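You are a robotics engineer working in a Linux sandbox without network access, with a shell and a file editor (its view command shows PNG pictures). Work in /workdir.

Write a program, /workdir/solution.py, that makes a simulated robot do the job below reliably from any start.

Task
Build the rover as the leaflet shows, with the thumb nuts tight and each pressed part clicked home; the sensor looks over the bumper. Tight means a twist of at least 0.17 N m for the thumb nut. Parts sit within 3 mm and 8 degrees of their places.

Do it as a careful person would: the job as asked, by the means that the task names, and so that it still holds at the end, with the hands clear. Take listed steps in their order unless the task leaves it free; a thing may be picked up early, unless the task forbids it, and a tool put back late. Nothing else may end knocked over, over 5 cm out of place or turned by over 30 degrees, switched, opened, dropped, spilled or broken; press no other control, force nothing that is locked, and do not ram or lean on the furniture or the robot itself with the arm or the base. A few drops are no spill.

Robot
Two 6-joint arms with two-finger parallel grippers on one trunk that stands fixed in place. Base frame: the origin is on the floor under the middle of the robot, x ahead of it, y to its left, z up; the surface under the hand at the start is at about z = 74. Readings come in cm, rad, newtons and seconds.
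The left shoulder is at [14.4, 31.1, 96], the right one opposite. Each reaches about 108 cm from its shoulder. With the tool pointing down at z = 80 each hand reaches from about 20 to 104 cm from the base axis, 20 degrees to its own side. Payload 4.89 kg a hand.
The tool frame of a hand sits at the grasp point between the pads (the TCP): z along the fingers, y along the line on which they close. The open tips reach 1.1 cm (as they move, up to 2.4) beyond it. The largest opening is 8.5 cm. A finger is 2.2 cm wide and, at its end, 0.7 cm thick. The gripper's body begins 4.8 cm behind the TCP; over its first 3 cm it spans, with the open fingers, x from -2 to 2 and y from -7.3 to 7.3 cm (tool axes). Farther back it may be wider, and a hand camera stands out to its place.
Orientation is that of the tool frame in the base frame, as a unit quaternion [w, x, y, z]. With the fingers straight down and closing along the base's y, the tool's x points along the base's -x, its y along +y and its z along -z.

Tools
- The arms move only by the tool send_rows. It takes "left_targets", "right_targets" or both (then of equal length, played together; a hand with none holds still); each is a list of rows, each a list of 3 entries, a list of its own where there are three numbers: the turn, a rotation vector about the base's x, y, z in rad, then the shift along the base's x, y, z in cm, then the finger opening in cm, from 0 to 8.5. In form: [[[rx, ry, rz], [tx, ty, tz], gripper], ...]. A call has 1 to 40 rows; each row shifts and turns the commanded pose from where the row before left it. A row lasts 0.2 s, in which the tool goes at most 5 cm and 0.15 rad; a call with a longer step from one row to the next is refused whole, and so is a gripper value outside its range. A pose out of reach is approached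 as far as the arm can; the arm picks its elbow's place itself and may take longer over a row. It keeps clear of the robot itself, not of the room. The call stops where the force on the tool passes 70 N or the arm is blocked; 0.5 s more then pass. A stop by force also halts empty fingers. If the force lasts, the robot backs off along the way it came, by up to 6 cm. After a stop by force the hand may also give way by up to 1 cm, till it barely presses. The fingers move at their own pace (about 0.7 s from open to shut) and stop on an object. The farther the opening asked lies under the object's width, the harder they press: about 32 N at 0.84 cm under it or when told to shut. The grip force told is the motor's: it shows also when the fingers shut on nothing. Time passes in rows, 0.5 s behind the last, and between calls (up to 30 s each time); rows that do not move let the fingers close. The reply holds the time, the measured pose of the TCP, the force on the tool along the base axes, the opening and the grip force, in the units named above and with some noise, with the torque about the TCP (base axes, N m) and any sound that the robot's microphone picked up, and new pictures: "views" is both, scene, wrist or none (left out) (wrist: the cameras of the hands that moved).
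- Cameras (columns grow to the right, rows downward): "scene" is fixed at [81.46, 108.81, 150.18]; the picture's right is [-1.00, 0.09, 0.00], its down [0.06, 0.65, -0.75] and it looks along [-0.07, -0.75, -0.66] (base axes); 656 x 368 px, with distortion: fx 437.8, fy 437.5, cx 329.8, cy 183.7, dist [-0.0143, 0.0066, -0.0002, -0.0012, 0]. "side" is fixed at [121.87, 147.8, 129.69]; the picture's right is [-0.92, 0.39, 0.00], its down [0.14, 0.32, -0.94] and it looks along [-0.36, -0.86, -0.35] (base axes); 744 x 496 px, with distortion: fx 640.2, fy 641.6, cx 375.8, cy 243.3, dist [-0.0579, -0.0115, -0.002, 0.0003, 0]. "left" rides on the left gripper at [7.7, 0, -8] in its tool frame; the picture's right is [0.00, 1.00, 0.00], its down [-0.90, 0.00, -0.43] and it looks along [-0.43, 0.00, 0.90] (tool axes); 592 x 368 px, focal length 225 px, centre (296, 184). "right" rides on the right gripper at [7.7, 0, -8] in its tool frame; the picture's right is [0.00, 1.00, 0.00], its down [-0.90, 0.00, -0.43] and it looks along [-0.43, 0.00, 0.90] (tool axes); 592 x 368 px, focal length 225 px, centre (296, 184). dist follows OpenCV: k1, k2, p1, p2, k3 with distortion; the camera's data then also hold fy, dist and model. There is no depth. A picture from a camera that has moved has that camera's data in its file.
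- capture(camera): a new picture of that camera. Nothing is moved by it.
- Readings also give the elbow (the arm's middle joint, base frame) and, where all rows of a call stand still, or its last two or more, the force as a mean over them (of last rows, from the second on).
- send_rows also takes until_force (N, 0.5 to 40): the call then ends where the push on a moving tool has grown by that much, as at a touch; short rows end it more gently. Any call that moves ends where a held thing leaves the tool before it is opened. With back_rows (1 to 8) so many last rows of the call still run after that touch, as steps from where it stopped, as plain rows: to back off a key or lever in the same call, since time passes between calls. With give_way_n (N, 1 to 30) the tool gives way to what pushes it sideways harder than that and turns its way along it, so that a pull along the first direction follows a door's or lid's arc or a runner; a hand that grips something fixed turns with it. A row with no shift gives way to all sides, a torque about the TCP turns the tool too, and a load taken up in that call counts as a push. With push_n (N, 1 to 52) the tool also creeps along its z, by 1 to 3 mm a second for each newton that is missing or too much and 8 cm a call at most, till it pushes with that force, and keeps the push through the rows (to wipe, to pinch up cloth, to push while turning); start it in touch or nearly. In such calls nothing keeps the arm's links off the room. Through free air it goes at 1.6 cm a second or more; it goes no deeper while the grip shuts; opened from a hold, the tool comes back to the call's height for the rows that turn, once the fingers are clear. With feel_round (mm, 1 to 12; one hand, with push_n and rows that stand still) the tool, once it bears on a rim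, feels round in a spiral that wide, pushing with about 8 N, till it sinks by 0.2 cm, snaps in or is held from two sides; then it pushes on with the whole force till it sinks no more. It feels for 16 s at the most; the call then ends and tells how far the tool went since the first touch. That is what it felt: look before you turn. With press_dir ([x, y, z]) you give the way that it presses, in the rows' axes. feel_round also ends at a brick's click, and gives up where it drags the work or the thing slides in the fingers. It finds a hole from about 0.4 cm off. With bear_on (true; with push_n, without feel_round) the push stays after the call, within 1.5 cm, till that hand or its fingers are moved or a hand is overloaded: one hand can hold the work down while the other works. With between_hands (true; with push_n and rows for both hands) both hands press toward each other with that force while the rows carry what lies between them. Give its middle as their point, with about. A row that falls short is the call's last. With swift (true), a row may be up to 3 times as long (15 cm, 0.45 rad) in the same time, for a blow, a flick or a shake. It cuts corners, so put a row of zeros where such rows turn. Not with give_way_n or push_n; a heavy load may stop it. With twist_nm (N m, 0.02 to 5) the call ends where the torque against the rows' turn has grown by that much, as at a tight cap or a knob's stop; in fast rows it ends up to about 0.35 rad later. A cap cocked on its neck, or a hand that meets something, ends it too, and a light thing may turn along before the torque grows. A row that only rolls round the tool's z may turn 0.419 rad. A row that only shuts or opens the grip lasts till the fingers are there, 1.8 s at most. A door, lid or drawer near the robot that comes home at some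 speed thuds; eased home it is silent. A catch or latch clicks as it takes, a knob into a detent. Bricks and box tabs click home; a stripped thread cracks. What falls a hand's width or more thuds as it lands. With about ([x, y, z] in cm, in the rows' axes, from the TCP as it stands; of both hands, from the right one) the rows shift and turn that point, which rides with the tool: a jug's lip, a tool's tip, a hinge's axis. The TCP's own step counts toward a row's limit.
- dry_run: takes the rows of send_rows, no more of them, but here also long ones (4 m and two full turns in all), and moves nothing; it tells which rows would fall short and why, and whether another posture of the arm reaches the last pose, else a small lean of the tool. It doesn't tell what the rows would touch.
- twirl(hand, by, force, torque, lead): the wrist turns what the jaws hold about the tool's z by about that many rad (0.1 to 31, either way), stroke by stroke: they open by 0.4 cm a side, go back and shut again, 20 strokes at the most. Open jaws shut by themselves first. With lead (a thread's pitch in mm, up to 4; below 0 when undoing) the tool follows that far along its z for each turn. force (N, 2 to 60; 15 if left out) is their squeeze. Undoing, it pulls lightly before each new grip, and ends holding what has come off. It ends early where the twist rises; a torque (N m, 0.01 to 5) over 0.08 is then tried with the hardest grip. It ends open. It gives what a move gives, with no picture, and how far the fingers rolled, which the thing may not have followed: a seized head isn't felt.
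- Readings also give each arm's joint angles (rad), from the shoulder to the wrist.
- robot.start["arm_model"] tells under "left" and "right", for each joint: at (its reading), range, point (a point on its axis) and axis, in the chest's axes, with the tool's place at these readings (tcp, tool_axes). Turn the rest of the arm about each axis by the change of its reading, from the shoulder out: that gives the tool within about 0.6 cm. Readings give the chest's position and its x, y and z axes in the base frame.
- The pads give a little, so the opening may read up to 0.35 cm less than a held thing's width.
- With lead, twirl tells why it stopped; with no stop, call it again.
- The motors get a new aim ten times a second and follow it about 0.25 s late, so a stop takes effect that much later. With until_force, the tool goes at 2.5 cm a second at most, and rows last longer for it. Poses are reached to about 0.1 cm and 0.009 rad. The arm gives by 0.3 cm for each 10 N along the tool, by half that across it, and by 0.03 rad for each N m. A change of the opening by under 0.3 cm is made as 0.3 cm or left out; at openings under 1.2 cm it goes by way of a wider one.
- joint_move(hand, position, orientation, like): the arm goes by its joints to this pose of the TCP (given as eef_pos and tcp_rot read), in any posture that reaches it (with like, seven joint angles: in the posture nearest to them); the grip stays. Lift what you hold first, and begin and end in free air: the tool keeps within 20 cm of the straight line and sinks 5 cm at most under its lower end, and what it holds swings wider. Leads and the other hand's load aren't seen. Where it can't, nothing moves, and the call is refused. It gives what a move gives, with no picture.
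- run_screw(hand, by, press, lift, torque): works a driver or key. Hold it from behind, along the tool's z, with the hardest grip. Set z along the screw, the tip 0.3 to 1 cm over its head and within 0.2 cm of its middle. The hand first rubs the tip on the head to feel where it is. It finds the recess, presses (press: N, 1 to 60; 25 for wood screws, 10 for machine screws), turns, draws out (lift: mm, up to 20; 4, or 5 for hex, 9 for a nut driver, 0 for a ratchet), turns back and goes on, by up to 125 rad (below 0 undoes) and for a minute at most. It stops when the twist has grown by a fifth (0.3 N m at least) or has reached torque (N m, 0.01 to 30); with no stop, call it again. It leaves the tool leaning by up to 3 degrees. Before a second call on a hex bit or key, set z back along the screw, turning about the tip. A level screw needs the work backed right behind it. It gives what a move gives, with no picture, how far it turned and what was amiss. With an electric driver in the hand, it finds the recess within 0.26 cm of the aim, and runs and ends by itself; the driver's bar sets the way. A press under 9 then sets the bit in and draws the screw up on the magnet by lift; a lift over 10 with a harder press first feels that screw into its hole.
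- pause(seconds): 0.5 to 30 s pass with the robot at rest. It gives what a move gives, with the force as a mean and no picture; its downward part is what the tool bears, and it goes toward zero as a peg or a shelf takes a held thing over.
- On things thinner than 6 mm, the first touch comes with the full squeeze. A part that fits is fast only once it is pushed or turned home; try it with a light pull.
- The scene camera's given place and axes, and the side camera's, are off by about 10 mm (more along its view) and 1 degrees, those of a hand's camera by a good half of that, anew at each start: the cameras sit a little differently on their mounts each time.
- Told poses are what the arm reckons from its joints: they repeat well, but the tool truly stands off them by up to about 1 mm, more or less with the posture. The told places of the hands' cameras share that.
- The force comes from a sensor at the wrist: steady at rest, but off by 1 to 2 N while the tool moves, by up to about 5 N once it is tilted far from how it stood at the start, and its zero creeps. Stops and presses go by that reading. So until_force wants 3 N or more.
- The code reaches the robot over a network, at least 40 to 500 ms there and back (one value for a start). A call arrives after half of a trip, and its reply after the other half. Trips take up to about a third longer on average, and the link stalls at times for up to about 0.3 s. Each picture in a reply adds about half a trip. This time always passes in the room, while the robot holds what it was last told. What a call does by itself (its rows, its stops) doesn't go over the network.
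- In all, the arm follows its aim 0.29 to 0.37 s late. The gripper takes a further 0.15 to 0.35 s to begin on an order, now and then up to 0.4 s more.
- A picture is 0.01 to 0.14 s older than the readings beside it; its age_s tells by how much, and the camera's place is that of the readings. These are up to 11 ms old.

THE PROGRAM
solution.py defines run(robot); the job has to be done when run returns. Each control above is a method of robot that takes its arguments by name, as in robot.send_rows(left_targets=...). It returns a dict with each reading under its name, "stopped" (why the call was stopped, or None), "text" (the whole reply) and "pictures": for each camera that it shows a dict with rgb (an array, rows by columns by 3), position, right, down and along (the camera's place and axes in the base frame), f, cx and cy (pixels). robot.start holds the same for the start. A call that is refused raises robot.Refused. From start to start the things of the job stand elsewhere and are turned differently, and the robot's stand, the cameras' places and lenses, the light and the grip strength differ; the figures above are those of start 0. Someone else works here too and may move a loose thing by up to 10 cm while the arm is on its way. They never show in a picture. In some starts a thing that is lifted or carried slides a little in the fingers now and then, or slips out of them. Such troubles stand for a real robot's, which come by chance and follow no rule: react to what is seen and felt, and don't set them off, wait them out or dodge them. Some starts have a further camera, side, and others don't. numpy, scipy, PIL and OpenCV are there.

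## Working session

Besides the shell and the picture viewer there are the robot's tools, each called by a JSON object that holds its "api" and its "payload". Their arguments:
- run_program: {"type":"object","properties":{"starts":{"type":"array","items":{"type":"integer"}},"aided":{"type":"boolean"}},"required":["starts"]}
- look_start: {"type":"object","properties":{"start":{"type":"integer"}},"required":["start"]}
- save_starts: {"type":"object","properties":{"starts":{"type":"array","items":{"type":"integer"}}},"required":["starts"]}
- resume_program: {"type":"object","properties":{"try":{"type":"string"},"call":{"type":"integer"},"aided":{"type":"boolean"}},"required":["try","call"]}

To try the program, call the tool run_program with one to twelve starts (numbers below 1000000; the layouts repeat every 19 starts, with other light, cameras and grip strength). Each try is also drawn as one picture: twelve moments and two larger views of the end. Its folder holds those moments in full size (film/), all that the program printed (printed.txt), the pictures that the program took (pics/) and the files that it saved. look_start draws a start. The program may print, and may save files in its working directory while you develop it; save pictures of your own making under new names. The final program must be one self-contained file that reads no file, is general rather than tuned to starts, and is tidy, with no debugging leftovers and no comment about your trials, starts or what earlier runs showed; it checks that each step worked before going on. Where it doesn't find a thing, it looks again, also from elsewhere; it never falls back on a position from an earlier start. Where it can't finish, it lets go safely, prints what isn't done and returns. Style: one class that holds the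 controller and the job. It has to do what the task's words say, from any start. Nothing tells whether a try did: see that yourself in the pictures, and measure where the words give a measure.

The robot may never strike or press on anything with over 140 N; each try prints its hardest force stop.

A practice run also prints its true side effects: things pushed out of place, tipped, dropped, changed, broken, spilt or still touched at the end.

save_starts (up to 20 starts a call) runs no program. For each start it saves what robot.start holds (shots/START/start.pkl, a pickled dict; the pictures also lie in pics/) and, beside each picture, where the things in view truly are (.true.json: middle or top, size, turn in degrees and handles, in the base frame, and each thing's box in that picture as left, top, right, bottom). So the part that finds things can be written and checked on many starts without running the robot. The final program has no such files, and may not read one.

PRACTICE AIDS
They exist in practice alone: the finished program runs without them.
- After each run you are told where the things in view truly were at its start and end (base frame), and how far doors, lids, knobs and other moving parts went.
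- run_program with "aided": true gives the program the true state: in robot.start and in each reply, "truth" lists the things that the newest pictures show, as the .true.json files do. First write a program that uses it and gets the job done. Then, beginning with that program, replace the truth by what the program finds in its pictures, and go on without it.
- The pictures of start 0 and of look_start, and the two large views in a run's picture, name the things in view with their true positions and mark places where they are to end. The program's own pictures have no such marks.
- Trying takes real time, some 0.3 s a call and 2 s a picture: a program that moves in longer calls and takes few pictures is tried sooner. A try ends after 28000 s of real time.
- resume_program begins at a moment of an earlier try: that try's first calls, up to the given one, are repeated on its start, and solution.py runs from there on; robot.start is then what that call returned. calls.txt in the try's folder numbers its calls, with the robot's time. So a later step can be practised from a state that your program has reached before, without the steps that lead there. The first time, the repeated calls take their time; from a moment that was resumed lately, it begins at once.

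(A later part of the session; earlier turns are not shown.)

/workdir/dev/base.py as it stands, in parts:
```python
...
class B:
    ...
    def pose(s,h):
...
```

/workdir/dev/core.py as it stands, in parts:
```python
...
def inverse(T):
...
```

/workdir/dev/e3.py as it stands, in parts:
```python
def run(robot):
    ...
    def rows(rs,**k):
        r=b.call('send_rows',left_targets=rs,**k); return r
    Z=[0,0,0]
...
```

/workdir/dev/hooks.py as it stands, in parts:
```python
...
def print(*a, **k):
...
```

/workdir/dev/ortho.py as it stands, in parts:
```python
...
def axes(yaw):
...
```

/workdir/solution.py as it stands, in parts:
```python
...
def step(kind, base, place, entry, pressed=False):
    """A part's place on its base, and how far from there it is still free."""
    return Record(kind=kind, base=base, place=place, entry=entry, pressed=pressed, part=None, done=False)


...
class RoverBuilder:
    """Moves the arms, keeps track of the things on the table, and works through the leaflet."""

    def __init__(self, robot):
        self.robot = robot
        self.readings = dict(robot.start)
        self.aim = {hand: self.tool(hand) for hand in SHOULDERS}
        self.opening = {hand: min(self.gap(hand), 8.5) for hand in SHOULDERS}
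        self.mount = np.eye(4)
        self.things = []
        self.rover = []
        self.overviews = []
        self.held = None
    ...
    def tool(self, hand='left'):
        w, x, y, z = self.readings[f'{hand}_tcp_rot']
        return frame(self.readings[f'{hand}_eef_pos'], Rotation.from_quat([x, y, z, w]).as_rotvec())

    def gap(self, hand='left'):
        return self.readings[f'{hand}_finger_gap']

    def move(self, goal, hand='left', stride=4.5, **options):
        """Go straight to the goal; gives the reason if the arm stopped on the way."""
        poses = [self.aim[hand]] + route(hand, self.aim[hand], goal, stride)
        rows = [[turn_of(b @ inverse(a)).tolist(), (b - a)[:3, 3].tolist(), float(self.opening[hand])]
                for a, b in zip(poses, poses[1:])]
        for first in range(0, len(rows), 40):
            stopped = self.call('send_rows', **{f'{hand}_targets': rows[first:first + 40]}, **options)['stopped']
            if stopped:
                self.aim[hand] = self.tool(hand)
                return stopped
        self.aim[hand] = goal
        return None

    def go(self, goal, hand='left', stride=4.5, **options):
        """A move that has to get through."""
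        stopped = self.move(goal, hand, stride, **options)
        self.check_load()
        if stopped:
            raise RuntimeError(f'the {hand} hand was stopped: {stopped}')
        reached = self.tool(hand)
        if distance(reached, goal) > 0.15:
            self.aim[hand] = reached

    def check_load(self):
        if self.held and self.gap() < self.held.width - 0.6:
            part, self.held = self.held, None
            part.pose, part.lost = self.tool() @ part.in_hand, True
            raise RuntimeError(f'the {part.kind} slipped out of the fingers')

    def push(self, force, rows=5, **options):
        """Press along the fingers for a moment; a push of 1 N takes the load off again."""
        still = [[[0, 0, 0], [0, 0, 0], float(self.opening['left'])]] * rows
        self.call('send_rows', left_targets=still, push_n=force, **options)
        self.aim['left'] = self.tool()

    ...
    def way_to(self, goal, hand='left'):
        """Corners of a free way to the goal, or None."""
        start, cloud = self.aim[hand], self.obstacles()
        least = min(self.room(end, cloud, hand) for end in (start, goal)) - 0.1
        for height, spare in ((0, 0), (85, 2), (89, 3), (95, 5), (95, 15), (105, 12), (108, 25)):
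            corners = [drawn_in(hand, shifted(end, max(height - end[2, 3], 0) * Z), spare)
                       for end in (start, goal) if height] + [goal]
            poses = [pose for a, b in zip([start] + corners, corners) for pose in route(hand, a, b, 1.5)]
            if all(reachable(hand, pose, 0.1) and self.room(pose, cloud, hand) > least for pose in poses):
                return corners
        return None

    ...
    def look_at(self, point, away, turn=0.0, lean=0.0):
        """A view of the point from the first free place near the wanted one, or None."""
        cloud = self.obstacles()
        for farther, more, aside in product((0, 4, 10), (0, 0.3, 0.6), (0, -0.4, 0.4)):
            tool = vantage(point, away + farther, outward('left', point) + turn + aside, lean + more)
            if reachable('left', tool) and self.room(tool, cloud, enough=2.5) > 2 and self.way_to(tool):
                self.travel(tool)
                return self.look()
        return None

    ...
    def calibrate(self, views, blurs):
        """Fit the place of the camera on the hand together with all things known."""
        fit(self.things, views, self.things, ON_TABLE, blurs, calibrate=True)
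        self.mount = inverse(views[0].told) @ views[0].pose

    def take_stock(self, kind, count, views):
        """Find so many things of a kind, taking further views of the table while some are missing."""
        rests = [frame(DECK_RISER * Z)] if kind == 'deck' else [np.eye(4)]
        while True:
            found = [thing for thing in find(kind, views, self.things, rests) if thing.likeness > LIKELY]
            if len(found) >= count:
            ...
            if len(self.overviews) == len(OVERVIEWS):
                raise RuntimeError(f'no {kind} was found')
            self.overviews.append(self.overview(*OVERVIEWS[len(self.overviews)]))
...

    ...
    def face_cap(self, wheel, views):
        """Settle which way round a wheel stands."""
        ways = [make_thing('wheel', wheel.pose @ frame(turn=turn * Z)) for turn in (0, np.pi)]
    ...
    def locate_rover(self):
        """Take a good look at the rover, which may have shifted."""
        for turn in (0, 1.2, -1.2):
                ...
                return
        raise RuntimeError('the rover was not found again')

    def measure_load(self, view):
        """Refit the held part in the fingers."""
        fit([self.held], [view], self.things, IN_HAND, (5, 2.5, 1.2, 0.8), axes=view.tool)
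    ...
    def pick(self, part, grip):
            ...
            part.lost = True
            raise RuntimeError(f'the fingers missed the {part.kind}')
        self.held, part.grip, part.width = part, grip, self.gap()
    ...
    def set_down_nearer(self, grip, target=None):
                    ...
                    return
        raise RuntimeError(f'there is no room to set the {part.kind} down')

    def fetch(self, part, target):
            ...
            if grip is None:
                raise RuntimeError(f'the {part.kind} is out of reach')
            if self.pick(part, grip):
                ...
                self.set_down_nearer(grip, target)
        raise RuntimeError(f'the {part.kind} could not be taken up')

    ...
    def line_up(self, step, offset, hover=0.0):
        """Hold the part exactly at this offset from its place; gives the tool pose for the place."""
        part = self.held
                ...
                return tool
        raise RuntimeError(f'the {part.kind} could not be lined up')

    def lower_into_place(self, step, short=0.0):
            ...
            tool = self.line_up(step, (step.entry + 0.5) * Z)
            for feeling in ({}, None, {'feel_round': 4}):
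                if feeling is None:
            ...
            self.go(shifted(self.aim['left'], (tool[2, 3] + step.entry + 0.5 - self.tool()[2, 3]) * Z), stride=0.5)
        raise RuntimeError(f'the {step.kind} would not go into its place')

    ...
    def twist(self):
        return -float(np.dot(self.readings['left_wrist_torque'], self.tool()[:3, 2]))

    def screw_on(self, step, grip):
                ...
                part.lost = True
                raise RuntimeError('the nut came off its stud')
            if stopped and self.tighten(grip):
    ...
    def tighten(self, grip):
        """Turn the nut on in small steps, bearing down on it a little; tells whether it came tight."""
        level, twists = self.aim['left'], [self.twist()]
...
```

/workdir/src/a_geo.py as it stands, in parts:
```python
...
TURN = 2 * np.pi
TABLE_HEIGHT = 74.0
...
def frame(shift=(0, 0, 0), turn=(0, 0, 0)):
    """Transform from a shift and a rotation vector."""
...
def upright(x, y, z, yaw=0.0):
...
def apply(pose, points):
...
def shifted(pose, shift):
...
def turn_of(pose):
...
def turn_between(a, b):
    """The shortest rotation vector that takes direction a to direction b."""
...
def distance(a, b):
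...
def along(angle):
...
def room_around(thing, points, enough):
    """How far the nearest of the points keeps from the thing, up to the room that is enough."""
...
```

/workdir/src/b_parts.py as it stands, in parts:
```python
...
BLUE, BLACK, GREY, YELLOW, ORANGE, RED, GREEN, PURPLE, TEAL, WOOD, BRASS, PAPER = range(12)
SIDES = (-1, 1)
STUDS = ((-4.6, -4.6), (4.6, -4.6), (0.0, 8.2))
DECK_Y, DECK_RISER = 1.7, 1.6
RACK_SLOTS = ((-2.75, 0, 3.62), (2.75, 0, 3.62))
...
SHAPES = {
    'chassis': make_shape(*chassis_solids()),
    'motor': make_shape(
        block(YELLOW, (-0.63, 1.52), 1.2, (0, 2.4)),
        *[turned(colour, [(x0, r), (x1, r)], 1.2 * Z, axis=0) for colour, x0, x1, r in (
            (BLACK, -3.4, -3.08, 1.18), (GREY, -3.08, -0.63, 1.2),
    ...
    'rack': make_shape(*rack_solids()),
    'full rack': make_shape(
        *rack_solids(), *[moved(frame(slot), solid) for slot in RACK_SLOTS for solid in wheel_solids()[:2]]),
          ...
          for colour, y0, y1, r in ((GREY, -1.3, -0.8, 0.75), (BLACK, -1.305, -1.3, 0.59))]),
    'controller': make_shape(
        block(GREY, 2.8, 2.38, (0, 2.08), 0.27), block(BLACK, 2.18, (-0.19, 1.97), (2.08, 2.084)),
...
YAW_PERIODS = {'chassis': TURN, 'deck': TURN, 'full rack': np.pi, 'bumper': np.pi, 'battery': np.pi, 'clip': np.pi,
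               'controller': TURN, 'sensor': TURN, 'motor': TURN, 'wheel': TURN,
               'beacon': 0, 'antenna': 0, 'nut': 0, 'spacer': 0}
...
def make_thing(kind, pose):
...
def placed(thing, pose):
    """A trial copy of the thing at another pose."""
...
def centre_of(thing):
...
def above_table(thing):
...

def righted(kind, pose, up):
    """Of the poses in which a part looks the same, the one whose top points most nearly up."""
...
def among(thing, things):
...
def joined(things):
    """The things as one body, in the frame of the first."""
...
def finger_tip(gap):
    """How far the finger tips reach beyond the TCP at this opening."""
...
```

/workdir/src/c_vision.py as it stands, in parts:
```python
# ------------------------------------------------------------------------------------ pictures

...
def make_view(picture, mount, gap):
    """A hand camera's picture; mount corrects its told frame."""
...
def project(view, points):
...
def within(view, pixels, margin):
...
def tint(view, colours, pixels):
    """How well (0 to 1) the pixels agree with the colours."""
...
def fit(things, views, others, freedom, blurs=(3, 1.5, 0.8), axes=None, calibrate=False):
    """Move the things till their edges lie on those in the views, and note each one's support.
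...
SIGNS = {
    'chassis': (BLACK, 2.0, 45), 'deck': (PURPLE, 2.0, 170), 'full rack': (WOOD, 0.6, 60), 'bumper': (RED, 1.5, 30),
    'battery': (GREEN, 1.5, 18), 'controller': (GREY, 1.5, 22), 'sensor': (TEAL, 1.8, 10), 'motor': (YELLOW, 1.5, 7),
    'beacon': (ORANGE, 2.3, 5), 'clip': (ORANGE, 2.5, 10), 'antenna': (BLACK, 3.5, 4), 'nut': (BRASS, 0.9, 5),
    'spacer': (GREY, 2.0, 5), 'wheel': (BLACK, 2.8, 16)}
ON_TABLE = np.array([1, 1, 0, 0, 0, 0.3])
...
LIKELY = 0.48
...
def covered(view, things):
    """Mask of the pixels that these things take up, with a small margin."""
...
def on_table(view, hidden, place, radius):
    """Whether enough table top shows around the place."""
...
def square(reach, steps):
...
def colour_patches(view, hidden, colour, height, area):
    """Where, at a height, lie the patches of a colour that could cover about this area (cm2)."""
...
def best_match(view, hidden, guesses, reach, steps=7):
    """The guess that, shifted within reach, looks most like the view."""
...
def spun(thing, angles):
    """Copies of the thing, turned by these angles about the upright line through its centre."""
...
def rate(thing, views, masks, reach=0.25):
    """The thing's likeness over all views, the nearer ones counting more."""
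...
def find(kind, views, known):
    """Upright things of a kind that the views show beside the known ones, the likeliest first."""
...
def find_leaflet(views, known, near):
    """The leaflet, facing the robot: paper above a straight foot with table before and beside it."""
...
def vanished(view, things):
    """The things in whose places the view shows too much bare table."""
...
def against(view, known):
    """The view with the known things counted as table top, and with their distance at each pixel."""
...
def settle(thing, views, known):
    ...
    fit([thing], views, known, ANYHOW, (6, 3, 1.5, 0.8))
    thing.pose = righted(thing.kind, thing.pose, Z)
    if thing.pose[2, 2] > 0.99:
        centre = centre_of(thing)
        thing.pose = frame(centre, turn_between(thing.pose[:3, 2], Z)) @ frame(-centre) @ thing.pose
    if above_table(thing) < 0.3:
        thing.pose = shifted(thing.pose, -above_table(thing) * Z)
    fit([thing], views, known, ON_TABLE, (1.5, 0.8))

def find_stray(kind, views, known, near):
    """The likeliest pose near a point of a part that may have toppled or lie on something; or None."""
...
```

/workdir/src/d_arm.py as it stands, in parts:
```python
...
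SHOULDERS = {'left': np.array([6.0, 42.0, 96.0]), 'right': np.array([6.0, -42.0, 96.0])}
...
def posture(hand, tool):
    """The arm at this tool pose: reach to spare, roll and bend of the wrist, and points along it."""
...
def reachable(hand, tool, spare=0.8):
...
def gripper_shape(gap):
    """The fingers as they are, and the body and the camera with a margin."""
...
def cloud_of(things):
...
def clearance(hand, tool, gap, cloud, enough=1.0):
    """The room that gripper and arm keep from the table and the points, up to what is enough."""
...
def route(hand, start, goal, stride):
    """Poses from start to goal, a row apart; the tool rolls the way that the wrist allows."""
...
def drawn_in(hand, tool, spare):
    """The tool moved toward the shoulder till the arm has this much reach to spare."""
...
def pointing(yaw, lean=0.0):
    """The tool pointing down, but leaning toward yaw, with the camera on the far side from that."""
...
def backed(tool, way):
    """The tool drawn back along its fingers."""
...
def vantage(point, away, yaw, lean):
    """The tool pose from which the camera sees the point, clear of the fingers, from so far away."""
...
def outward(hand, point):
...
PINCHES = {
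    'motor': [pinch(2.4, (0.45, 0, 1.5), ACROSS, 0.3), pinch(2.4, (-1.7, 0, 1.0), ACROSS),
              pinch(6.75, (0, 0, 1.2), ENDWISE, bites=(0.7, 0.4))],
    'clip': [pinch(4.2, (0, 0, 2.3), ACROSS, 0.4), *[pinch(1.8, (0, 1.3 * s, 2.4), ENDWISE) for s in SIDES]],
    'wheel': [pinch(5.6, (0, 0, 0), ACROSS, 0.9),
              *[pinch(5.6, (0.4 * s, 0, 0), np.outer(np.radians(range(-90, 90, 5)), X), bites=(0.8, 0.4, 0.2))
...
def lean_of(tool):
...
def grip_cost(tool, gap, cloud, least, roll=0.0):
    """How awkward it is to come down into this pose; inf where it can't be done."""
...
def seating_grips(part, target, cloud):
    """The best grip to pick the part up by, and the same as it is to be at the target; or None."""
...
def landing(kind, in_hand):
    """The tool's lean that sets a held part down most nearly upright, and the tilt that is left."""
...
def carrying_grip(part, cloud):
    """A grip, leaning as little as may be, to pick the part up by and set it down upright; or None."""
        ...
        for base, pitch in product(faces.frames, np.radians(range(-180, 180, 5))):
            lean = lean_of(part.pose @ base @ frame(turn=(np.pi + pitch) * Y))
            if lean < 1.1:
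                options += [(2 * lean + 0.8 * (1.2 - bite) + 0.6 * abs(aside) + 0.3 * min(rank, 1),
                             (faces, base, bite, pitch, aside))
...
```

```bash
cd /workdir; python3 - <<'E'
p='src/d_arm.py'; s=open(p).read()
s=s.replace('''            lean = lean_of(part.pose @ base @ frame(turn=(np.pi + pitch) * Y))
            if lean < 1.1:
''','''            tool = part.pose @ base @ frame(turn=(np.pi + pitch) * Y)
            lean = lean_of(tool)
            if lean < 1.1 and posture('left', backed(tool, finger_tip(faces.width) - min(faces.bites))).spare > -0.3:
''')
open(p,'w').write(s)
E
cat > src/f_job.py <<'E'
# ------------------------------------------------------------------------------------ the job

def make_step(kind, base, place, entry, pressed=False):
    """A part's place on its base, and how far from there it is still free."""
    return Record(kind=kind, base=base, place=place, entry=entry, pressed=pressed, part=None, fast=False)


def leaflet_steps():
    return [
        *[make_step('motor', 'chassis', upright(3.975 * s, 0, 1.65, np.pi * (s < 0)), 1.3) for s in SIDES],
        *[make_step('clip', 'chassis', upright(4.5 * s, 0, 1.5), 1.3, True) for s in SIDES],
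        *[make_step('wheel', 'chassis', upright(7.1 * s, 0, 2.85, np.pi * (s < 0)), 1.2, True) for s in SIDES[::-1]],
        make_step('bumper', 'chassis', upright(0, -7.5, 1.5), 1.2, True),
        make_step('battery', 'chassis', upright(0, 4.71, 1.5), 0.8),
        *[make_step('spacer', 'chassis', upright(x, y, 1.5), 5.45) for x, y in STUDS],
        make_step('deck', 'chassis', upright(0, DECK_Y, 5.1), 1.85),
        *[make_step('nut', 'chassis', upright(x, y, 5.5), 1.45) for x, y in STUDS],
        make_step('sensor', 'deck', upright(0, -6.5, 0.4), 0.85, True),
        make_step('controller', 'deck', upright(0, 0.3, 0.4), 1.1, True),
        make_step('antenna', 'deck', upright(4.2, 5.7, 0.4), 0.95, True),
        make_step('beacon', 'deck', upright(-4.2, 5.7, 0.4), 0.95, True)]


KIT = {'deck': 1, 'full rack': 1, 'bumper': 1, 'battery': 1, 'controller': 1, 'sensor': 1, 'motor': 2,
       'beacon': 1, 'clip': 2, 'antenna': 1, 'nut': 3, 'spacer': 3}
# Reach and bearing of the left hand for views of the whole table, as seen from its shoulder.
OVERVIEWS = ((74, 0.0), (57, -0.5), (78, -0.3), (62, 0.25), (52, -0.85), (42, -0.3))
THREAD_PITCH_MM, THREAD_LENGTH, TIGHT_NM = 0.8, 0.48, 0.23
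# How far a pose may be off, along and about the axes.
STEADY = np.array([0.03, 0.03, 0, 0, 0, 0.003])
IN_PLACE = np.array([0.2, 0.2, 0.2, 0.03, 0.03, 0.03])
IN_HAND = np.array([0.03, 0.05, 0.5, 0.01, 0.02, 0.01])
ATTEMPTS = 5


class RoverBuilder:
    """Moves the arms, keeps track of the things on the table, and works through the leaflet.

    Whatever goes wrong raises a RuntimeError, upon which the step in hand is tried again.
    """

    def __init__(self, robot):
        self.robot = robot
        self.readings = dict(robot.start)
        self.aim = {hand: self.tool(hand) for hand in SHOULDERS}
        self.opening = {hand: min(self.gap(hand), 8.5) for hand in SHOULDERS}
        self.mount = np.eye(4)
        self.things = []
        self.rover = []
        self.overviews = []
        self.held = None
        self.steps = leaflet_steps()

    # -------------------------------------------------------------------------------- moving

    def call(self, control, **arguments):
        try:
            reply = getattr(self.robot, control)(**arguments)
        except self.robot.Refused as refusal:
            raise RuntimeError(f'the robot refused a call: {refusal}') from refusal
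        self.readings.update(reply)
        if 'snap' in str(reply.get('heard')) and self.steps[0].pressed:
            self.steps[0].fast = True
        return reply

    def tool(self, hand='left'):
        w, x, y, z = self.readings[f'{hand}_tcp_rot']
        return frame(self.readings[f'{hand}_eef_pos'], Rotation.from_quat([x, y, z, w]).as_rotvec())

    def gap(self, hand='left'):
        return self.readings[f'{hand}_finger_gap']

    def move(self, goal, hand='left', stride=4.5, **options):
        """Go straight to the goal; gives the reason if the arm stopped on the way."""
        poses = [self.aim[hand]] + route(hand, self.aim[hand], goal, stride)
        rows = [[turn_of(b @ inverse(a)).tolist(), (b - a)[:3, 3].tolist(), float(self.opening[hand])]
                for a, b in zip(poses, poses[1:])]
        for first in range(0, len(rows), 40):
            stopped = self.call('send_rows', **{f'{hand}_targets': rows[first:first + 40]}, **options)['stopped']
            if stopped:
                break
        self.aim[hand] = self.tool(hand) if stopped else goal
        self.check_load()
        return stopped

    def go(self, goal, hand='left', stride=4.5, **options):
        """A move that has to get through."""
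        stopped = self.move(goal, hand, stride, **options)
        if stopped:
            raise RuntimeError(f'the {hand} hand was stopped: {stopped}')
        if distance(self.tool(hand), goal) > 0.15:
            self.aim[hand] = self.tool(hand)

    def check_load(self):
        if self.held and self.gap() < self.held.width - 0.6:
            part, self.held = self.held, None
            part.pose, part.lost = self.tool() @ part.in_hand, True
            raise RuntimeError(f'the {part.kind} slipped out of the fingers')

    def push(self, force, rows=5, **options):
        """Press along the fingers for a moment; a push of 1 N takes the load off again."""
        still = [[[0, 0, 0], [0, 0, 0], float(self.opening['left'])]] * rows
        self.call('send_rows', left_targets=still, push_n=force, **options)
        self.aim['left'] = self.tool()
        self.check_load()

    def set_fingers(self, opening):
        self.opening['left'] = opening
        self.move(self.aim['left'])

    def obstacles(self, *but):
        return cloud_of([thing for thing in self.things if not thing.lost and not among(thing, (self.held, *but))])

    def room(self, tool, cloud, enough=1.2):
        """The room that the left hand and its load would have at this pose."""
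        room = clearance('left', tool, max(self.gap(), self.opening['left']), cloud, enough)
        if self.held:
            load = placed(self.held, tool @ self.held.in_hand)
            room = min(room, room_around(load, cloud, enough), above_table(load))
        return room

    def way_to(self, goal):
        """Corners of a free way to the goal, or None."""
        start, cloud = self.aim['left'], self.obstacles()
        least = min(self.room(end, cloud) for end in (start, goal)) - 0.1
        for height, spare in ((0, 0), (85, 2), (89, 3), (95, 5), (95, 15), (105, 12), (108, 25)):
            corners = [drawn_in('left', shifted(end, max(height - end[2, 3], 0) * Z), spare)
                       for end in (start, goal) if height] + [goal]
            poses = [pose for a, b in zip([start] + corners, corners) for pose in route('left', a, b, 1.5)]
            if all(reachable('left', pose, 0.1) and self.room(pose, cloud) > least for pose in poses):
                return corners
        return None

    def travel(self, goal):
        """Go to the goal by a free way, more gently with a part in hand."""
        corners = self.way_to(goal)
        if corners is None:
            raise RuntimeError('the hand has no free way')
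        for corner in corners:
            if not np.allclose(corner, self.aim['left'], atol=0.01):
                self.go(corner, stride=2.5 if self.held else 4.5)

    # -------------------------------------------------------------------------------- looking

    def look(self):
        """A view from where the hand is; loose things that are gone from it are noted as lost."""
        picture = self.call('capture', camera='left')['pictures']['left']
        view = make_view(picture, self.mount, self.gap())
        if self.held:
            self.held.pose = view.tool @ self.held.in_hand
        for thing in vanished(view, self.things):
            thing.lost |= thing.kind in PINCHES and not among(thing, self.rover + [self.steps[0].part])
        return view

    def look_at(self, point, away, turn=0.0, lean=0.0):
        """A view of the point from the first free place near the wanted one, or None."""
        cloud = self.obstacles()
        for farther, more, aside in product((0, 4, 10), (0, 0.3, 0.6), (0, -0.4, 0.4)):
            tool = vantage(point, away + farther, outward('left', point) + turn + aside, lean + more)
            if reachable('left', tool) and self.room(tool, cloud, enough=2.5) > 2 and self.way_to(tool):
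                self.travel(tool)
                return self.look()
        return None

    def overview(self, reach, bearing):
        self.travel(shifted(pointing(bearing - 0.4), SHOULDERS['left'] + reach * along(bearing) + 11 * Z))
        return self.look()

    def all_of(self, kind):
        return [thing for thing in self.things if thing.kind == kind]

    def others(self, thing):
        return [other for other in self.things if other is not thing and not other.lost]

    def calibrate(self, views, blurs):
        """Fit the place of the camera on the hand together with all things known."""
        fit(self.things, views, self.things, ON_TABLE, blurs, calibrate=True)
        self.mount = inverse(views[0].told) @ views[0].pose

    def take_stock(self, kind, count, views):
        """Find so many things of a kind, taking further views of the table while some are missing."""
        while True:
            found = [thing for thing in find(kind, views, self.things) if thing.likeness > LIKELY]
            if len(found) >= count:
                self.things += found[:count]
                return
            if len(self.overviews) == len(OVERVIEWS):
                raise RuntimeError(f'no {kind} was found')
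            self.overviews.append(self.overview(*OVERVIEWS[len(self.overviews)]))
            views.append(self.overviews[-1])

    def survey(self):
        """Park the right hand, and find everything on the table."""
        self.go(shifted(pointing(0.0), SHOULDERS['right'] + [36, 2, 12]), 'right')
        self.set_fingers(8.5)
        self.overviews = [self.overview(*place) for place in OVERVIEWS[:2]]
        views = list(self.overviews)
        self.take_stock('chassis', 1, views)
        self.rover = self.things[:1]
        centre = apply(self.rover[0].pose, 1.5 * Z)
        self.things.append(find_leaflet(views, self.things, centre))
        for turn, lean in ((-1.6, 0.2), (-0.2, -0.15), (0.3, 0.5), (1.8, 0.2)):
            views += filter(None, [self.look_at(centre, 21, turn, lean)])
        self.calibrate(views, (10, 6, 3, 2))
        for kind, count in KIT.items():
            self.take_stock(kind, count, views)
            if kind == 'bumper':
                self.calibrate(views, (4, 2, 1))
        rack = self.all_of('full rack')[0]
        rack.kind, rack.shape = 'rack', SHAPES['rack']
        self.things += [make_thing('wheel', rack.pose @ frame(slot)) for slot in RACK_SLOTS]
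        views += filter(None, [self.look_at(centre_of(rack), 22, turn, 0.3) for turn in (-0.7, 0.5)])
        for wheel in self.all_of('wheel'):
            self.face_cap(wheel, views[-2:])
        self.calibrate(views, (3, 2, 1, 0.8))
        self.things.append(make_thing('riser', shifted(self.all_of('deck')[0].pose, -DECK_RISER * Z)))
        self.overviews = [against(view, self.things) for view in self.overviews]

    def face_cap(self, wheel, views):
        """Settle which way round a wheel stands."""
        ways = spun(wheel, (0, np.pi))
        fit(ways, views, self.others(wheel), ON_TABLE)
        masks = [covered(view, [view.fingers]) for view in views]
        wheel.pose = max(ways, key=lambda way: rate(way, views, masks)).pose

    def shows(self, part, view):
        """Whether the view shows the part about where it should be; if so, its pose is refined."""
        trial = placed(part, part.pose)
        turns = YAW_PERIODS[part.kind] > 0 or part.pose[2, 2] < 0.99
        fit([trial], [view], self.others(part), ON_TABLE * [1, 1, 1, 1, 1, turns], (5, 2.5, 1.2, 0.8))
        if trial.support > 0.3:
            part.pose = trial.pose
        return trial.support > 0.3

    def places_to_search(self, part):
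        """Where a lost part was last, and then wherever a view of the table shows a stray patch of its colour."""
        searched = [centre_of(part) * [1, 1, 0] + (TABLE_HEIGHT + 1) * Z]
        yield searched[0]
        for where in OVERVIEWS:
            view = against(self.overview(*where), self.others(part))
            hidden = view.tints[BLUE] > 128
            for place in colour_patches(view, hidden, *SIGNS[part.kind]):
                if (all(np.linalg.norm(place - other) > 12 for other in searched)
                        and on_table(view, view.depth == 0, place, part.shape.radius + 1)):
                    searched.append(place)
                    yield place

    def find_lost(self):
        """Search for each part that isn't where it was, from three sides at each likely place."""
        for part in [thing for thing in self.things if thing.lost]:
            for place in self.places_to_search(part):
                views = list(filter(None, [self.look_at(place, 25, *side) for side in ((-1.3, 0), (0, 0), (1.3, 0))]))
                found = find_stray(part.kind, views, self.others(part), place) if len(views) > 1 else None
                if found:
                    part.pose, part.lost = found.pose, False
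                    break
            else:
                raise RuntimeError(f'the {part.kind} was not found again')

    def track_rover(self, view, freedom=STEADY, search=False):
        """Refit the rover, as far as it is built, as one body; False if the view doesn't show it."""
        body = joined(self.rover)
        others = [thing for thing in self.things if not among(thing, self.rover) and not thing.lost]
        if search:
            hidden = covered(view, others + [view.fingers])
            body = best_match(view, hidden, spun(body, np.arange(36) * TURN / 36), 12, 25)
        fit([body], [view], others, freedom, (3, 1.5, 0.8) if freedom is STEADY else (8, 4, 2, 1, 0.8))
        if body.support < 0.3:
            return False
        change = body.pose @ inverse(self.rover[0].pose)
        for part in self.rover:
            part.pose = change @ part.pose
        return True

    def locate_rover(self):
        """Take a good look at the rover, which may have shifted."""
        for turn in (0, 1.2, -1.2):
            view = self.look_at(apply(self.rover[0].pose, 3 * Z), 25, turn)
            if view and (self.track_rover(view, ON_TABLE) or self.track_rover(view, ON_TABLE, search=True)):
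                return
        raise RuntimeError('the rover was not found again')

    def measure_load(self, view):
        """Refit the held part in the fingers."""
        fit([self.held], [view], self.others(self.held), IN_HAND, (5, 2.5, 1.2, 0.8), axes=view.tool)
        self.held.in_hand = inverse(view.tool) @ self.held.pose

    def sits(self, step, allowed=0.3):
        """Whether the part is seen in its place, give or take so much."""
        for turn in (None, 0.8, -0.8):
            view = self.look() if turn is None else self.look_at(self.target(step)[:3, 3], 20, turn)
            if view and self.track_rover(view, ON_TABLE):
                trial = placed(step.part, self.target(step))
                freedom = IN_PLACE * [1, 1, 1, 1, 1, YAW_PERIODS[step.kind] > 0]
                fit([trial], [view], self.others(step.part), freedom)
                off = inverse(self.target(step)) @ trial.pose
                if trial.support > 0.3 and distance(off, np.eye(4)) < allowed and np.linalg.norm(turn_of(off)) < 0.1:
                    step.part.pose, step.part.lost = trial.pose if step.kind == 'deck' else self.target(step), False
                    return True
        return False

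    # -------------------------------------------------------------------------------- handling

    def pick(self, part, grip):
        """Take the part up by this grip; False if it or another thing has turned out to be elsewhere."""
        planned = part.pose
        self.opening['left'] = grip.opening
        self.travel(backed(planned @ grip.pose, 4.5))
        part.lost = not self.shows(part, self.look())
        off = inverse(planned) @ part.pose
        if (any(thing.lost for thing in self.things) or distance(off, np.eye(4)) > 0.6
                or np.linalg.norm(turn_of(off)) > 0.15):
            return False
        tool = part.pose @ grip.pose
        self.go(backed(tool, 3.5))
        part.lost = True
        self.go(tool, stride=0.5, until_force=8)
        self.set_fingers(max(grip.width - 1.2, 0))
        if abs(self.gap() - grip.width + 0.1) > 0.4:
            raise RuntimeError(f'the fingers missed the {part.kind}')
        self.held, part.grip, part.width, part.lost = part, grip, self.gap(), False
        part.in_hand = inverse(self.tool()) @ part.pose
        part.in_hand[1, 3] = inverse(grip.pose)[1, 3]
        lift = 6 if part.kind != 'deck' and above_table(part) > 1.2 else 3
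        self.go(shifted(tool, lift * Z), stride=1.0)
        return True

    def let_go(self):
        """Open the fingers a little and draw back."""
        part, self.held = self.held, None
        part.pose = self.tool() @ part.in_hand
        self.set_fingers(part.grip.release)
        self.go(backed(self.tool(), 4.5), stride=1.5)

    def free_places(self, part):
        """Spots of bare table for the part that the upright hand reaches, the handiest first."""
        spots = SHOULDERS['left'] * [1, 1, 0] + TABLE_HEIGHT * Z + square(86, 58)
        reach = np.linalg.norm(spots[:, :2] - SHOULDERS['left'][:2], axis=1)
        spots = spots[(reach > 45) & (reach < 86)]
        around = spots[:, None] + square(6, 4)
        table = np.zeros(around.shape[:2], bool)
        for view in self.overviews:
            pixels = project(view, around)
            table |= within(view, pixels, 0) & (tint(view, BLUE, pixels) > 0.5)
        cloud = self.obstacles()
        spots = [spot for spot in spots[table.all(1)]
                 if np.linalg.norm((cloud - spot)[:, :2], axis=1).min() > max(part.shape.radius + 1.5, 5)]
        return sorted(spots, key=lambda spot: sum(np.linalg.norm(spot - centre_of(end)) for end in (part, self.rover[0])))

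    def landing_pose(self, spot, yaw):
        """The tool pose at which the held part, as upright as may be, or a finger meets the table."""
        part = self.held
        tool = pointing(yaw, landing(part.kind, part.in_hand)[0])
        tool = shifted(tool, spot - centre_of(placed(part, tool @ part.in_hand)))
        gripper = Record(shape=gripper_shape(part.grip.release), pose=tool)
        return shifted(tool, -min(above_table(placed(part, tool @ part.in_hand)), above_table(gripper) - 0.1) * Z)

    def set_down(self, target=None):
        """Put the held part on the table, where a grip from straight above can take it to the target."""
        part, cloud = self.held, self.obstacles()
        part.in_hand = righted(part.kind, part.in_hand, -Z) if part.kind == 'wheel' else part.in_hand
        self.measure_load(self.look())
        for spot in self.free_places(part)[:40]:
            costs = {yaw: grip_cost(shifted(self.landing_pose(spot, yaw), 0.3 * Z), part.grip.release, cloud, 0.5)
                     for yaw in np.arange(12) * TURN / 12}
            for yaw in sorted((yaw for yaw in costs if costs[yaw] < np.inf), key=costs.get):
                tool = self.landing_pose(spot, yaw)
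                rest = placed(part, righted(part.kind, tool @ part.in_hand, Z))
                handy = target is None or rest.pose[2, 2] < 0.98 or seating_grips(rest, target, cloud)
                if handy and self.way_to(shifted(tool, 2 * Z)):
                    self.travel(shifted(tool, 2 * Z))
                    self.measure_load(self.look())
                    tool = self.landing_pose(spot, yaw)
                    self.go(shifted(tool, 0.8 * Z))
                    self.move(shifted(tool, -0.2 * Z), stride=0.1, until_force=3.5)
                    self.let_go()
                    part.pose = righted(part.kind, part.pose, Z)
                    part.lost = part.pose[2, 2] < 0.9
                    part.pose = grounded(part)
                    return
        raise RuntimeError(f'there is no room to set the {part.kind} down')

    def fetch(self, step):
        """Get the part into the hand, gripped so that it can go to its place."""
        part, target = step.part, self.target(step)
        for _ in range(8):
            self.find_lost()
            cloud = self.obstacles(part)
            grips = seating_grips(part, target, cloud)
            grip = grips[0] if grips else carrying_grip(part, cloud)
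            if grip is None:
                part.lost = True
                raise RuntimeError(f'the {part.kind} is out of reach')
            if self.pick(part, grip):
                if grips:
                    part.in_hand = part.in_hand @ grip.pose @ inverse(grips[1].pose)
                    return
                self.set_down(target)
        raise RuntimeError(f'the {part.kind} could not be taken up')

    # -------------------------------------------------------------------------------- assembling

    def target(self, step):
        return self.all_of(step.base)[0].pose @ step.place

    def line_up(self, step, offset, hover=0.0):
        """Hold the part exactly at this offset from its place; gives the tool pose for the place."""
        part = self.held
        for _ in range(4):
            above = shifted(self.target(step) @ inverse(part.in_hand), offset + hover * Z)
            if distance(above, self.aim['left']) > 1:
                self.travel(shifted(above, 1.5 * Z))
            self.go(above, stride=0.5)
            view = self.look()
            self.measure_load(view)
            if not self.track_rover(view):
                self.locate_rover()
                continue
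            tool = self.target(step) @ inverse(part.in_hand)
            if distance(shifted(tool, offset + hover * Z), above) < 0.3:
                self.go(shifted(tool, offset), stride=0.5)
                return tool
        raise RuntimeError(f'the {part.kind} could not be lined up')

    def sink_to(self, height):
        """Lower the hand till it bears; tells whether it got down to this height."""
        self.move(shifted(self.aim['left'], (height - 0.4 - self.tool()[2, 3]) * Z), stride=0.2, until_force=5)
        return self.tool()[2, 3] < height + 0.25

    def lower_into_place(self, step):
        """Lower the held part into its place, feeling for the way if it catches."""
        for _ in range(3):
            seat = self.line_up(step, (step.entry + 0.5) * Z)[2, 3]
            height = seat + THREAD_LENGTH * (step.kind == 'nut')
            if self.sink_to(height):
                return
            for force, options in ((7, {}), (10, {'feel_round': 4})):
                self.push(force, **options)
                self.push(1, rows=2)
                if self.sink_to(height):
                    return
            self.go(shifted(self.aim['left'], (seat + step.entry + 0.5 - self.tool()[2, 3]) * Z), stride=0.5)
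        raise RuntimeError(f'the {step.kind} would not go into its place')

    def slide_onto_shaft(self, step):
        """Slide the held wheel along its motor's shaft till it bears."""
        for _ in range(3):
            out = self.target(step)[:3, 0]
            tool = self.line_up(step, (step.entry + 0.5) * out, hover=4.0)
            self.move(shifted(tool, -0.15 * out), stride=0.1, until_force=8)
            if (self.tool() - tool)[:3, 3] @ out < 0.4:
                return
            self.go(shifted(tool, (step.entry + 0.5) * out), stride=0.3)
            self.go(shifted(self.aim['left'], 4 * Z), stride=1.0)
        raise RuntimeError('the wheel would not go onto its shaft')

    def press(self, step, forces):
        """Press harder and harder till the part clicks or the fingers slide."""
        height = self.tool()[2, 3]
        for force in forces:
            if not step.fast and height - self.tool()[2, 3] < 0.25:
                self.push(force)
        self.push(1)

    def press_home(self, step):
        """Press on the part with shut fingers; on the controller, behind its buttons."""
        top = apply(self.target(step), [0, 0.4 * (step.kind == 'controller'), step.part.shape.corners[-1, 2]])
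        cloud = self.obstacles(step.part)
        tool = min((shifted(pointing(yaw), top + finger_tip(0) * Z) for yaw in np.arange(12) * TURN / 12),
                   key=lambda tool: grip_cost(tool, 0, cloud, 0.1))
        self.travel(shifted(tool, 3 * Z))
        self.set_fingers(0)
        self.move(shifted(tool, -0.5 * Z), stride=0.25, until_force=5)
        self.press(step, (30, 45))
        self.go(shifted(tool, 3 * Z), stride=1.5)

    def squeeze_home(self, step):
        """Squeeze the wheel against the back of its motor: one finger on its cap, the other between the motors."""
        back = self.target(step) @ frame((0.35 - abs(step.place[0, 3]), 0, 0.6))
        cloud = self.obstacles(step.part, *self.rover)
        tool = min((back @ frame((8.1 / 2, 0, finger_tip(7.4))) @ pointing(s * TURN / 4) for s in SIDES),
                   key=lambda tool: grip_cost(tool, 8.1, cloud, 0.1))
        self.opening['left'] = 8.1
        self.travel(shifted(tool, 2 * Z))
        if not self.move(tool, stride=0.2, until_force=5):
            self.set_fingers(5.5)
            self.set_fingers(8.1)
        self.go(shifted(tool, 4 * Z), stride=1.5)

    def screw_down(self, step):
        """Run the nut down its thread and tighten it."""
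        grips = seating_grips(step.part, self.target(step), self.obstacles(step.part))
        if grips is None:
            raise RuntimeError('there is no room to turn the nut')
        grip = grips[1]
        tool = shifted(self.target(step) @ grip.pose, THREAD_LENGTH * Z)
        self.opening['left'] = grip.opening
        self.travel(shifted(tool, 2 * Z))
        for _ in range(6):
            self.go(tool, stride=0.4)
            stopped = self.call('twirl', hand='left', by=31, lead=THREAD_PITCH_MM, torque=0.07)['stopped']
            self.aim['left'] = self.tool()
            if self.gap() < grip.width - 0.6:
                raise RuntimeError('the nut came off its stud')
            if stopped and self.tighten(grip):
                step.fast = True
                break
            tool = shifted(tool, self.tool()[:3, 3] - tool[:3, 3])
        self.go(backed(self.tool(), 4.5), stride=1.5)

    def twist(self):
        return -float(np.dot(self.readings['left_wrist_torque'], self.tool()[:3, 2]))

    def tighten(self, grip):
        """Turn the nut on in small steps, bearing down on it a little; tells whether it came tight."""
        twists = [self.twist()]
        self.set_fingers(0)
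        self.push(5, rows=3)
        while twists[-1] - twists[0] < TIGHT_NM and (len(twists) < 5 or twists[-1] > twists[-5] + 0.03):
            self.move(self.aim['left'] @ frame(turn=0.08 * Z))
            twists.append(self.twist())
        self.push(1, rows=2)
        self.set_fingers(grip.opening)
        return max(twists) - twists[0] > TIGHT_NM - 0.03

    def put_in(self, step):
        """Bring the part to its place and let go of it there."""
        self.fetch(step)
        if step.kind == 'wheel':
            self.slide_onto_shaft(step)
        else:
            self.lower_into_place(step)
            if step.pressed:
                self.press(step, (20, 30, 38))
        self.let_go()

    def install(self, step, again):
        """Take one step of the leaflet, or what is left of it, and check the result."""
        slack = {'nut': THREAD_LENGTH + 0.3, 'wheel': 0.45}.get(step.kind, 0.3)
        if not step.fast and not (again and self.sits(step, slack)):
            step.part.lost |= again
            self.put_in(step)
            if not step.fast and not self.sits(step, slack):
                raise RuntimeError(f'the {step.kind} does not sit in its place')
        if step.pressed or step.kind == 'nut':
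            if not step.fast:
                {'wheel': self.squeeze_home, 'nut': self.screw_down}.get(step.kind, self.press_home)(step)
            if not step.fast:
                raise RuntimeError(f'the {step.kind} did not come fast')
            if not self.sits(step):
                raise RuntimeError(f'the {step.kind} is fast, but not seen in its place')

    def get_clear(self):
        """Draw the hand back, and put down whatever it holds."""
        self.aim['left'] = self.tool()
        if not self.held:
            self.set_fingers(min(self.gap() + 0.6, 8.5))
        self.move(backed(self.tool(), 5), stride=1.0, until_force=15)
        if self.held:
            self.set_down()
        self.set_fingers(8.5)

    def carry_out(self, step):
        """Do a step, recovering from setbacks."""
        loose = [part for part in self.all_of(step.kind) if not among(part, self.rover)]
        step.part = min(loose, key=lambda part: np.linalg.norm(part.pose[:3, 3] - SHOULDERS['left']))
        for attempt in range(ATTEMPTS):
            try:
                if attempt:
                    self.get_clear()
                    self.locate_rover()
                self.install(step, again=attempt > 0)
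                self.rover.append(step.part)
                return
            except RuntimeError as setback:
                print(f'Setback: {setback}.')
        raise RuntimeError(f'the {step.kind} could not be fitted')

    def withdraw(self):
        """Leave the hand empty, open and well away from the table."""
        try:
            self.get_clear()
        except RuntimeError:
            if self.held:
                self.move(shifted(self.aim['left'], -20 * Z), stride=0.5, until_force=5)
                self.let_go()
        self.go(drawn_in('left', shifted(self.aim['left'], (105 - self.aim['left'][2, 3]) * Z), 25))

    def build(self):
        try:
            self.survey()
            while self.steps:
                self.carry_out(self.steps[0])
                self.steps.pop(0)
            print('The rover is built.')
        except RuntimeError as trouble:
            print(f'Stopped, as {trouble}. Not done: {", ".join(step.kind for step in self.steps)}.')
        try:
            self.withdraw()
        except RuntimeError as trouble:
            print(f'The hand could not be withdrawn: {trouble}.')


def run(robot):
    RoverBuilder(robot).build()
E
python3 - <<'E'
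p='/workdir/src/c_vision.py'; s=open(p).read()
s=s.replace('''    thing.pose = righted(thing.kind, thing.pose, Z)
    if thing.pose[2, 2] > 0.99:
        centre = centre_of(thing)
        thing.pose = frame(centre, turn_between(thing.pose[:3, 2], Z)) @ frame(-centre) @ thing.pose
    if above_table(thing) < 0.3:
        thing.pose = shifted(thing.pose, -above_table(thing) * Z)
''','''    thing.pose = righted(thing.kind, thing.pose, Z)
    if thing.pose[2, 2] > 0.99:
        thing.pose = levelled(thing)
    if above_table(thing) < 0.3:
        thing.pose = grounded(thing)
''')
open(p,'w').write(s)
p='/workdir/src/b_parts.py'; s=open(p).read()
s=s.replace('''def righted(kind''','''def grounded(thing):
    return shifted(thing.pose, -above_table(thing) * Z)


def levelled(thing):
    """The thing's pose, tilted upright about its centre."""
    return frame(centre_of(thing), turn_between(thing.pose[:3, 2], Z)) @ frame(-centre_of(thing)) @ thing.pose


def righted(kind''')
open(p,'w').write(s)
p='/workdir/src/f_job.py'; s=open(p).read()
s=s.replace('''                    part.lost = part.pose[2, 2] < 0.9
                    part.pose = grounded(part)
''','''                    part.lost = part.pose[2, 2] < 0.9
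                    part.pose = grounded(placed(part, levelled(part)))
''')
open(p,'w').write(s)
E
```

```text
(no output)
```

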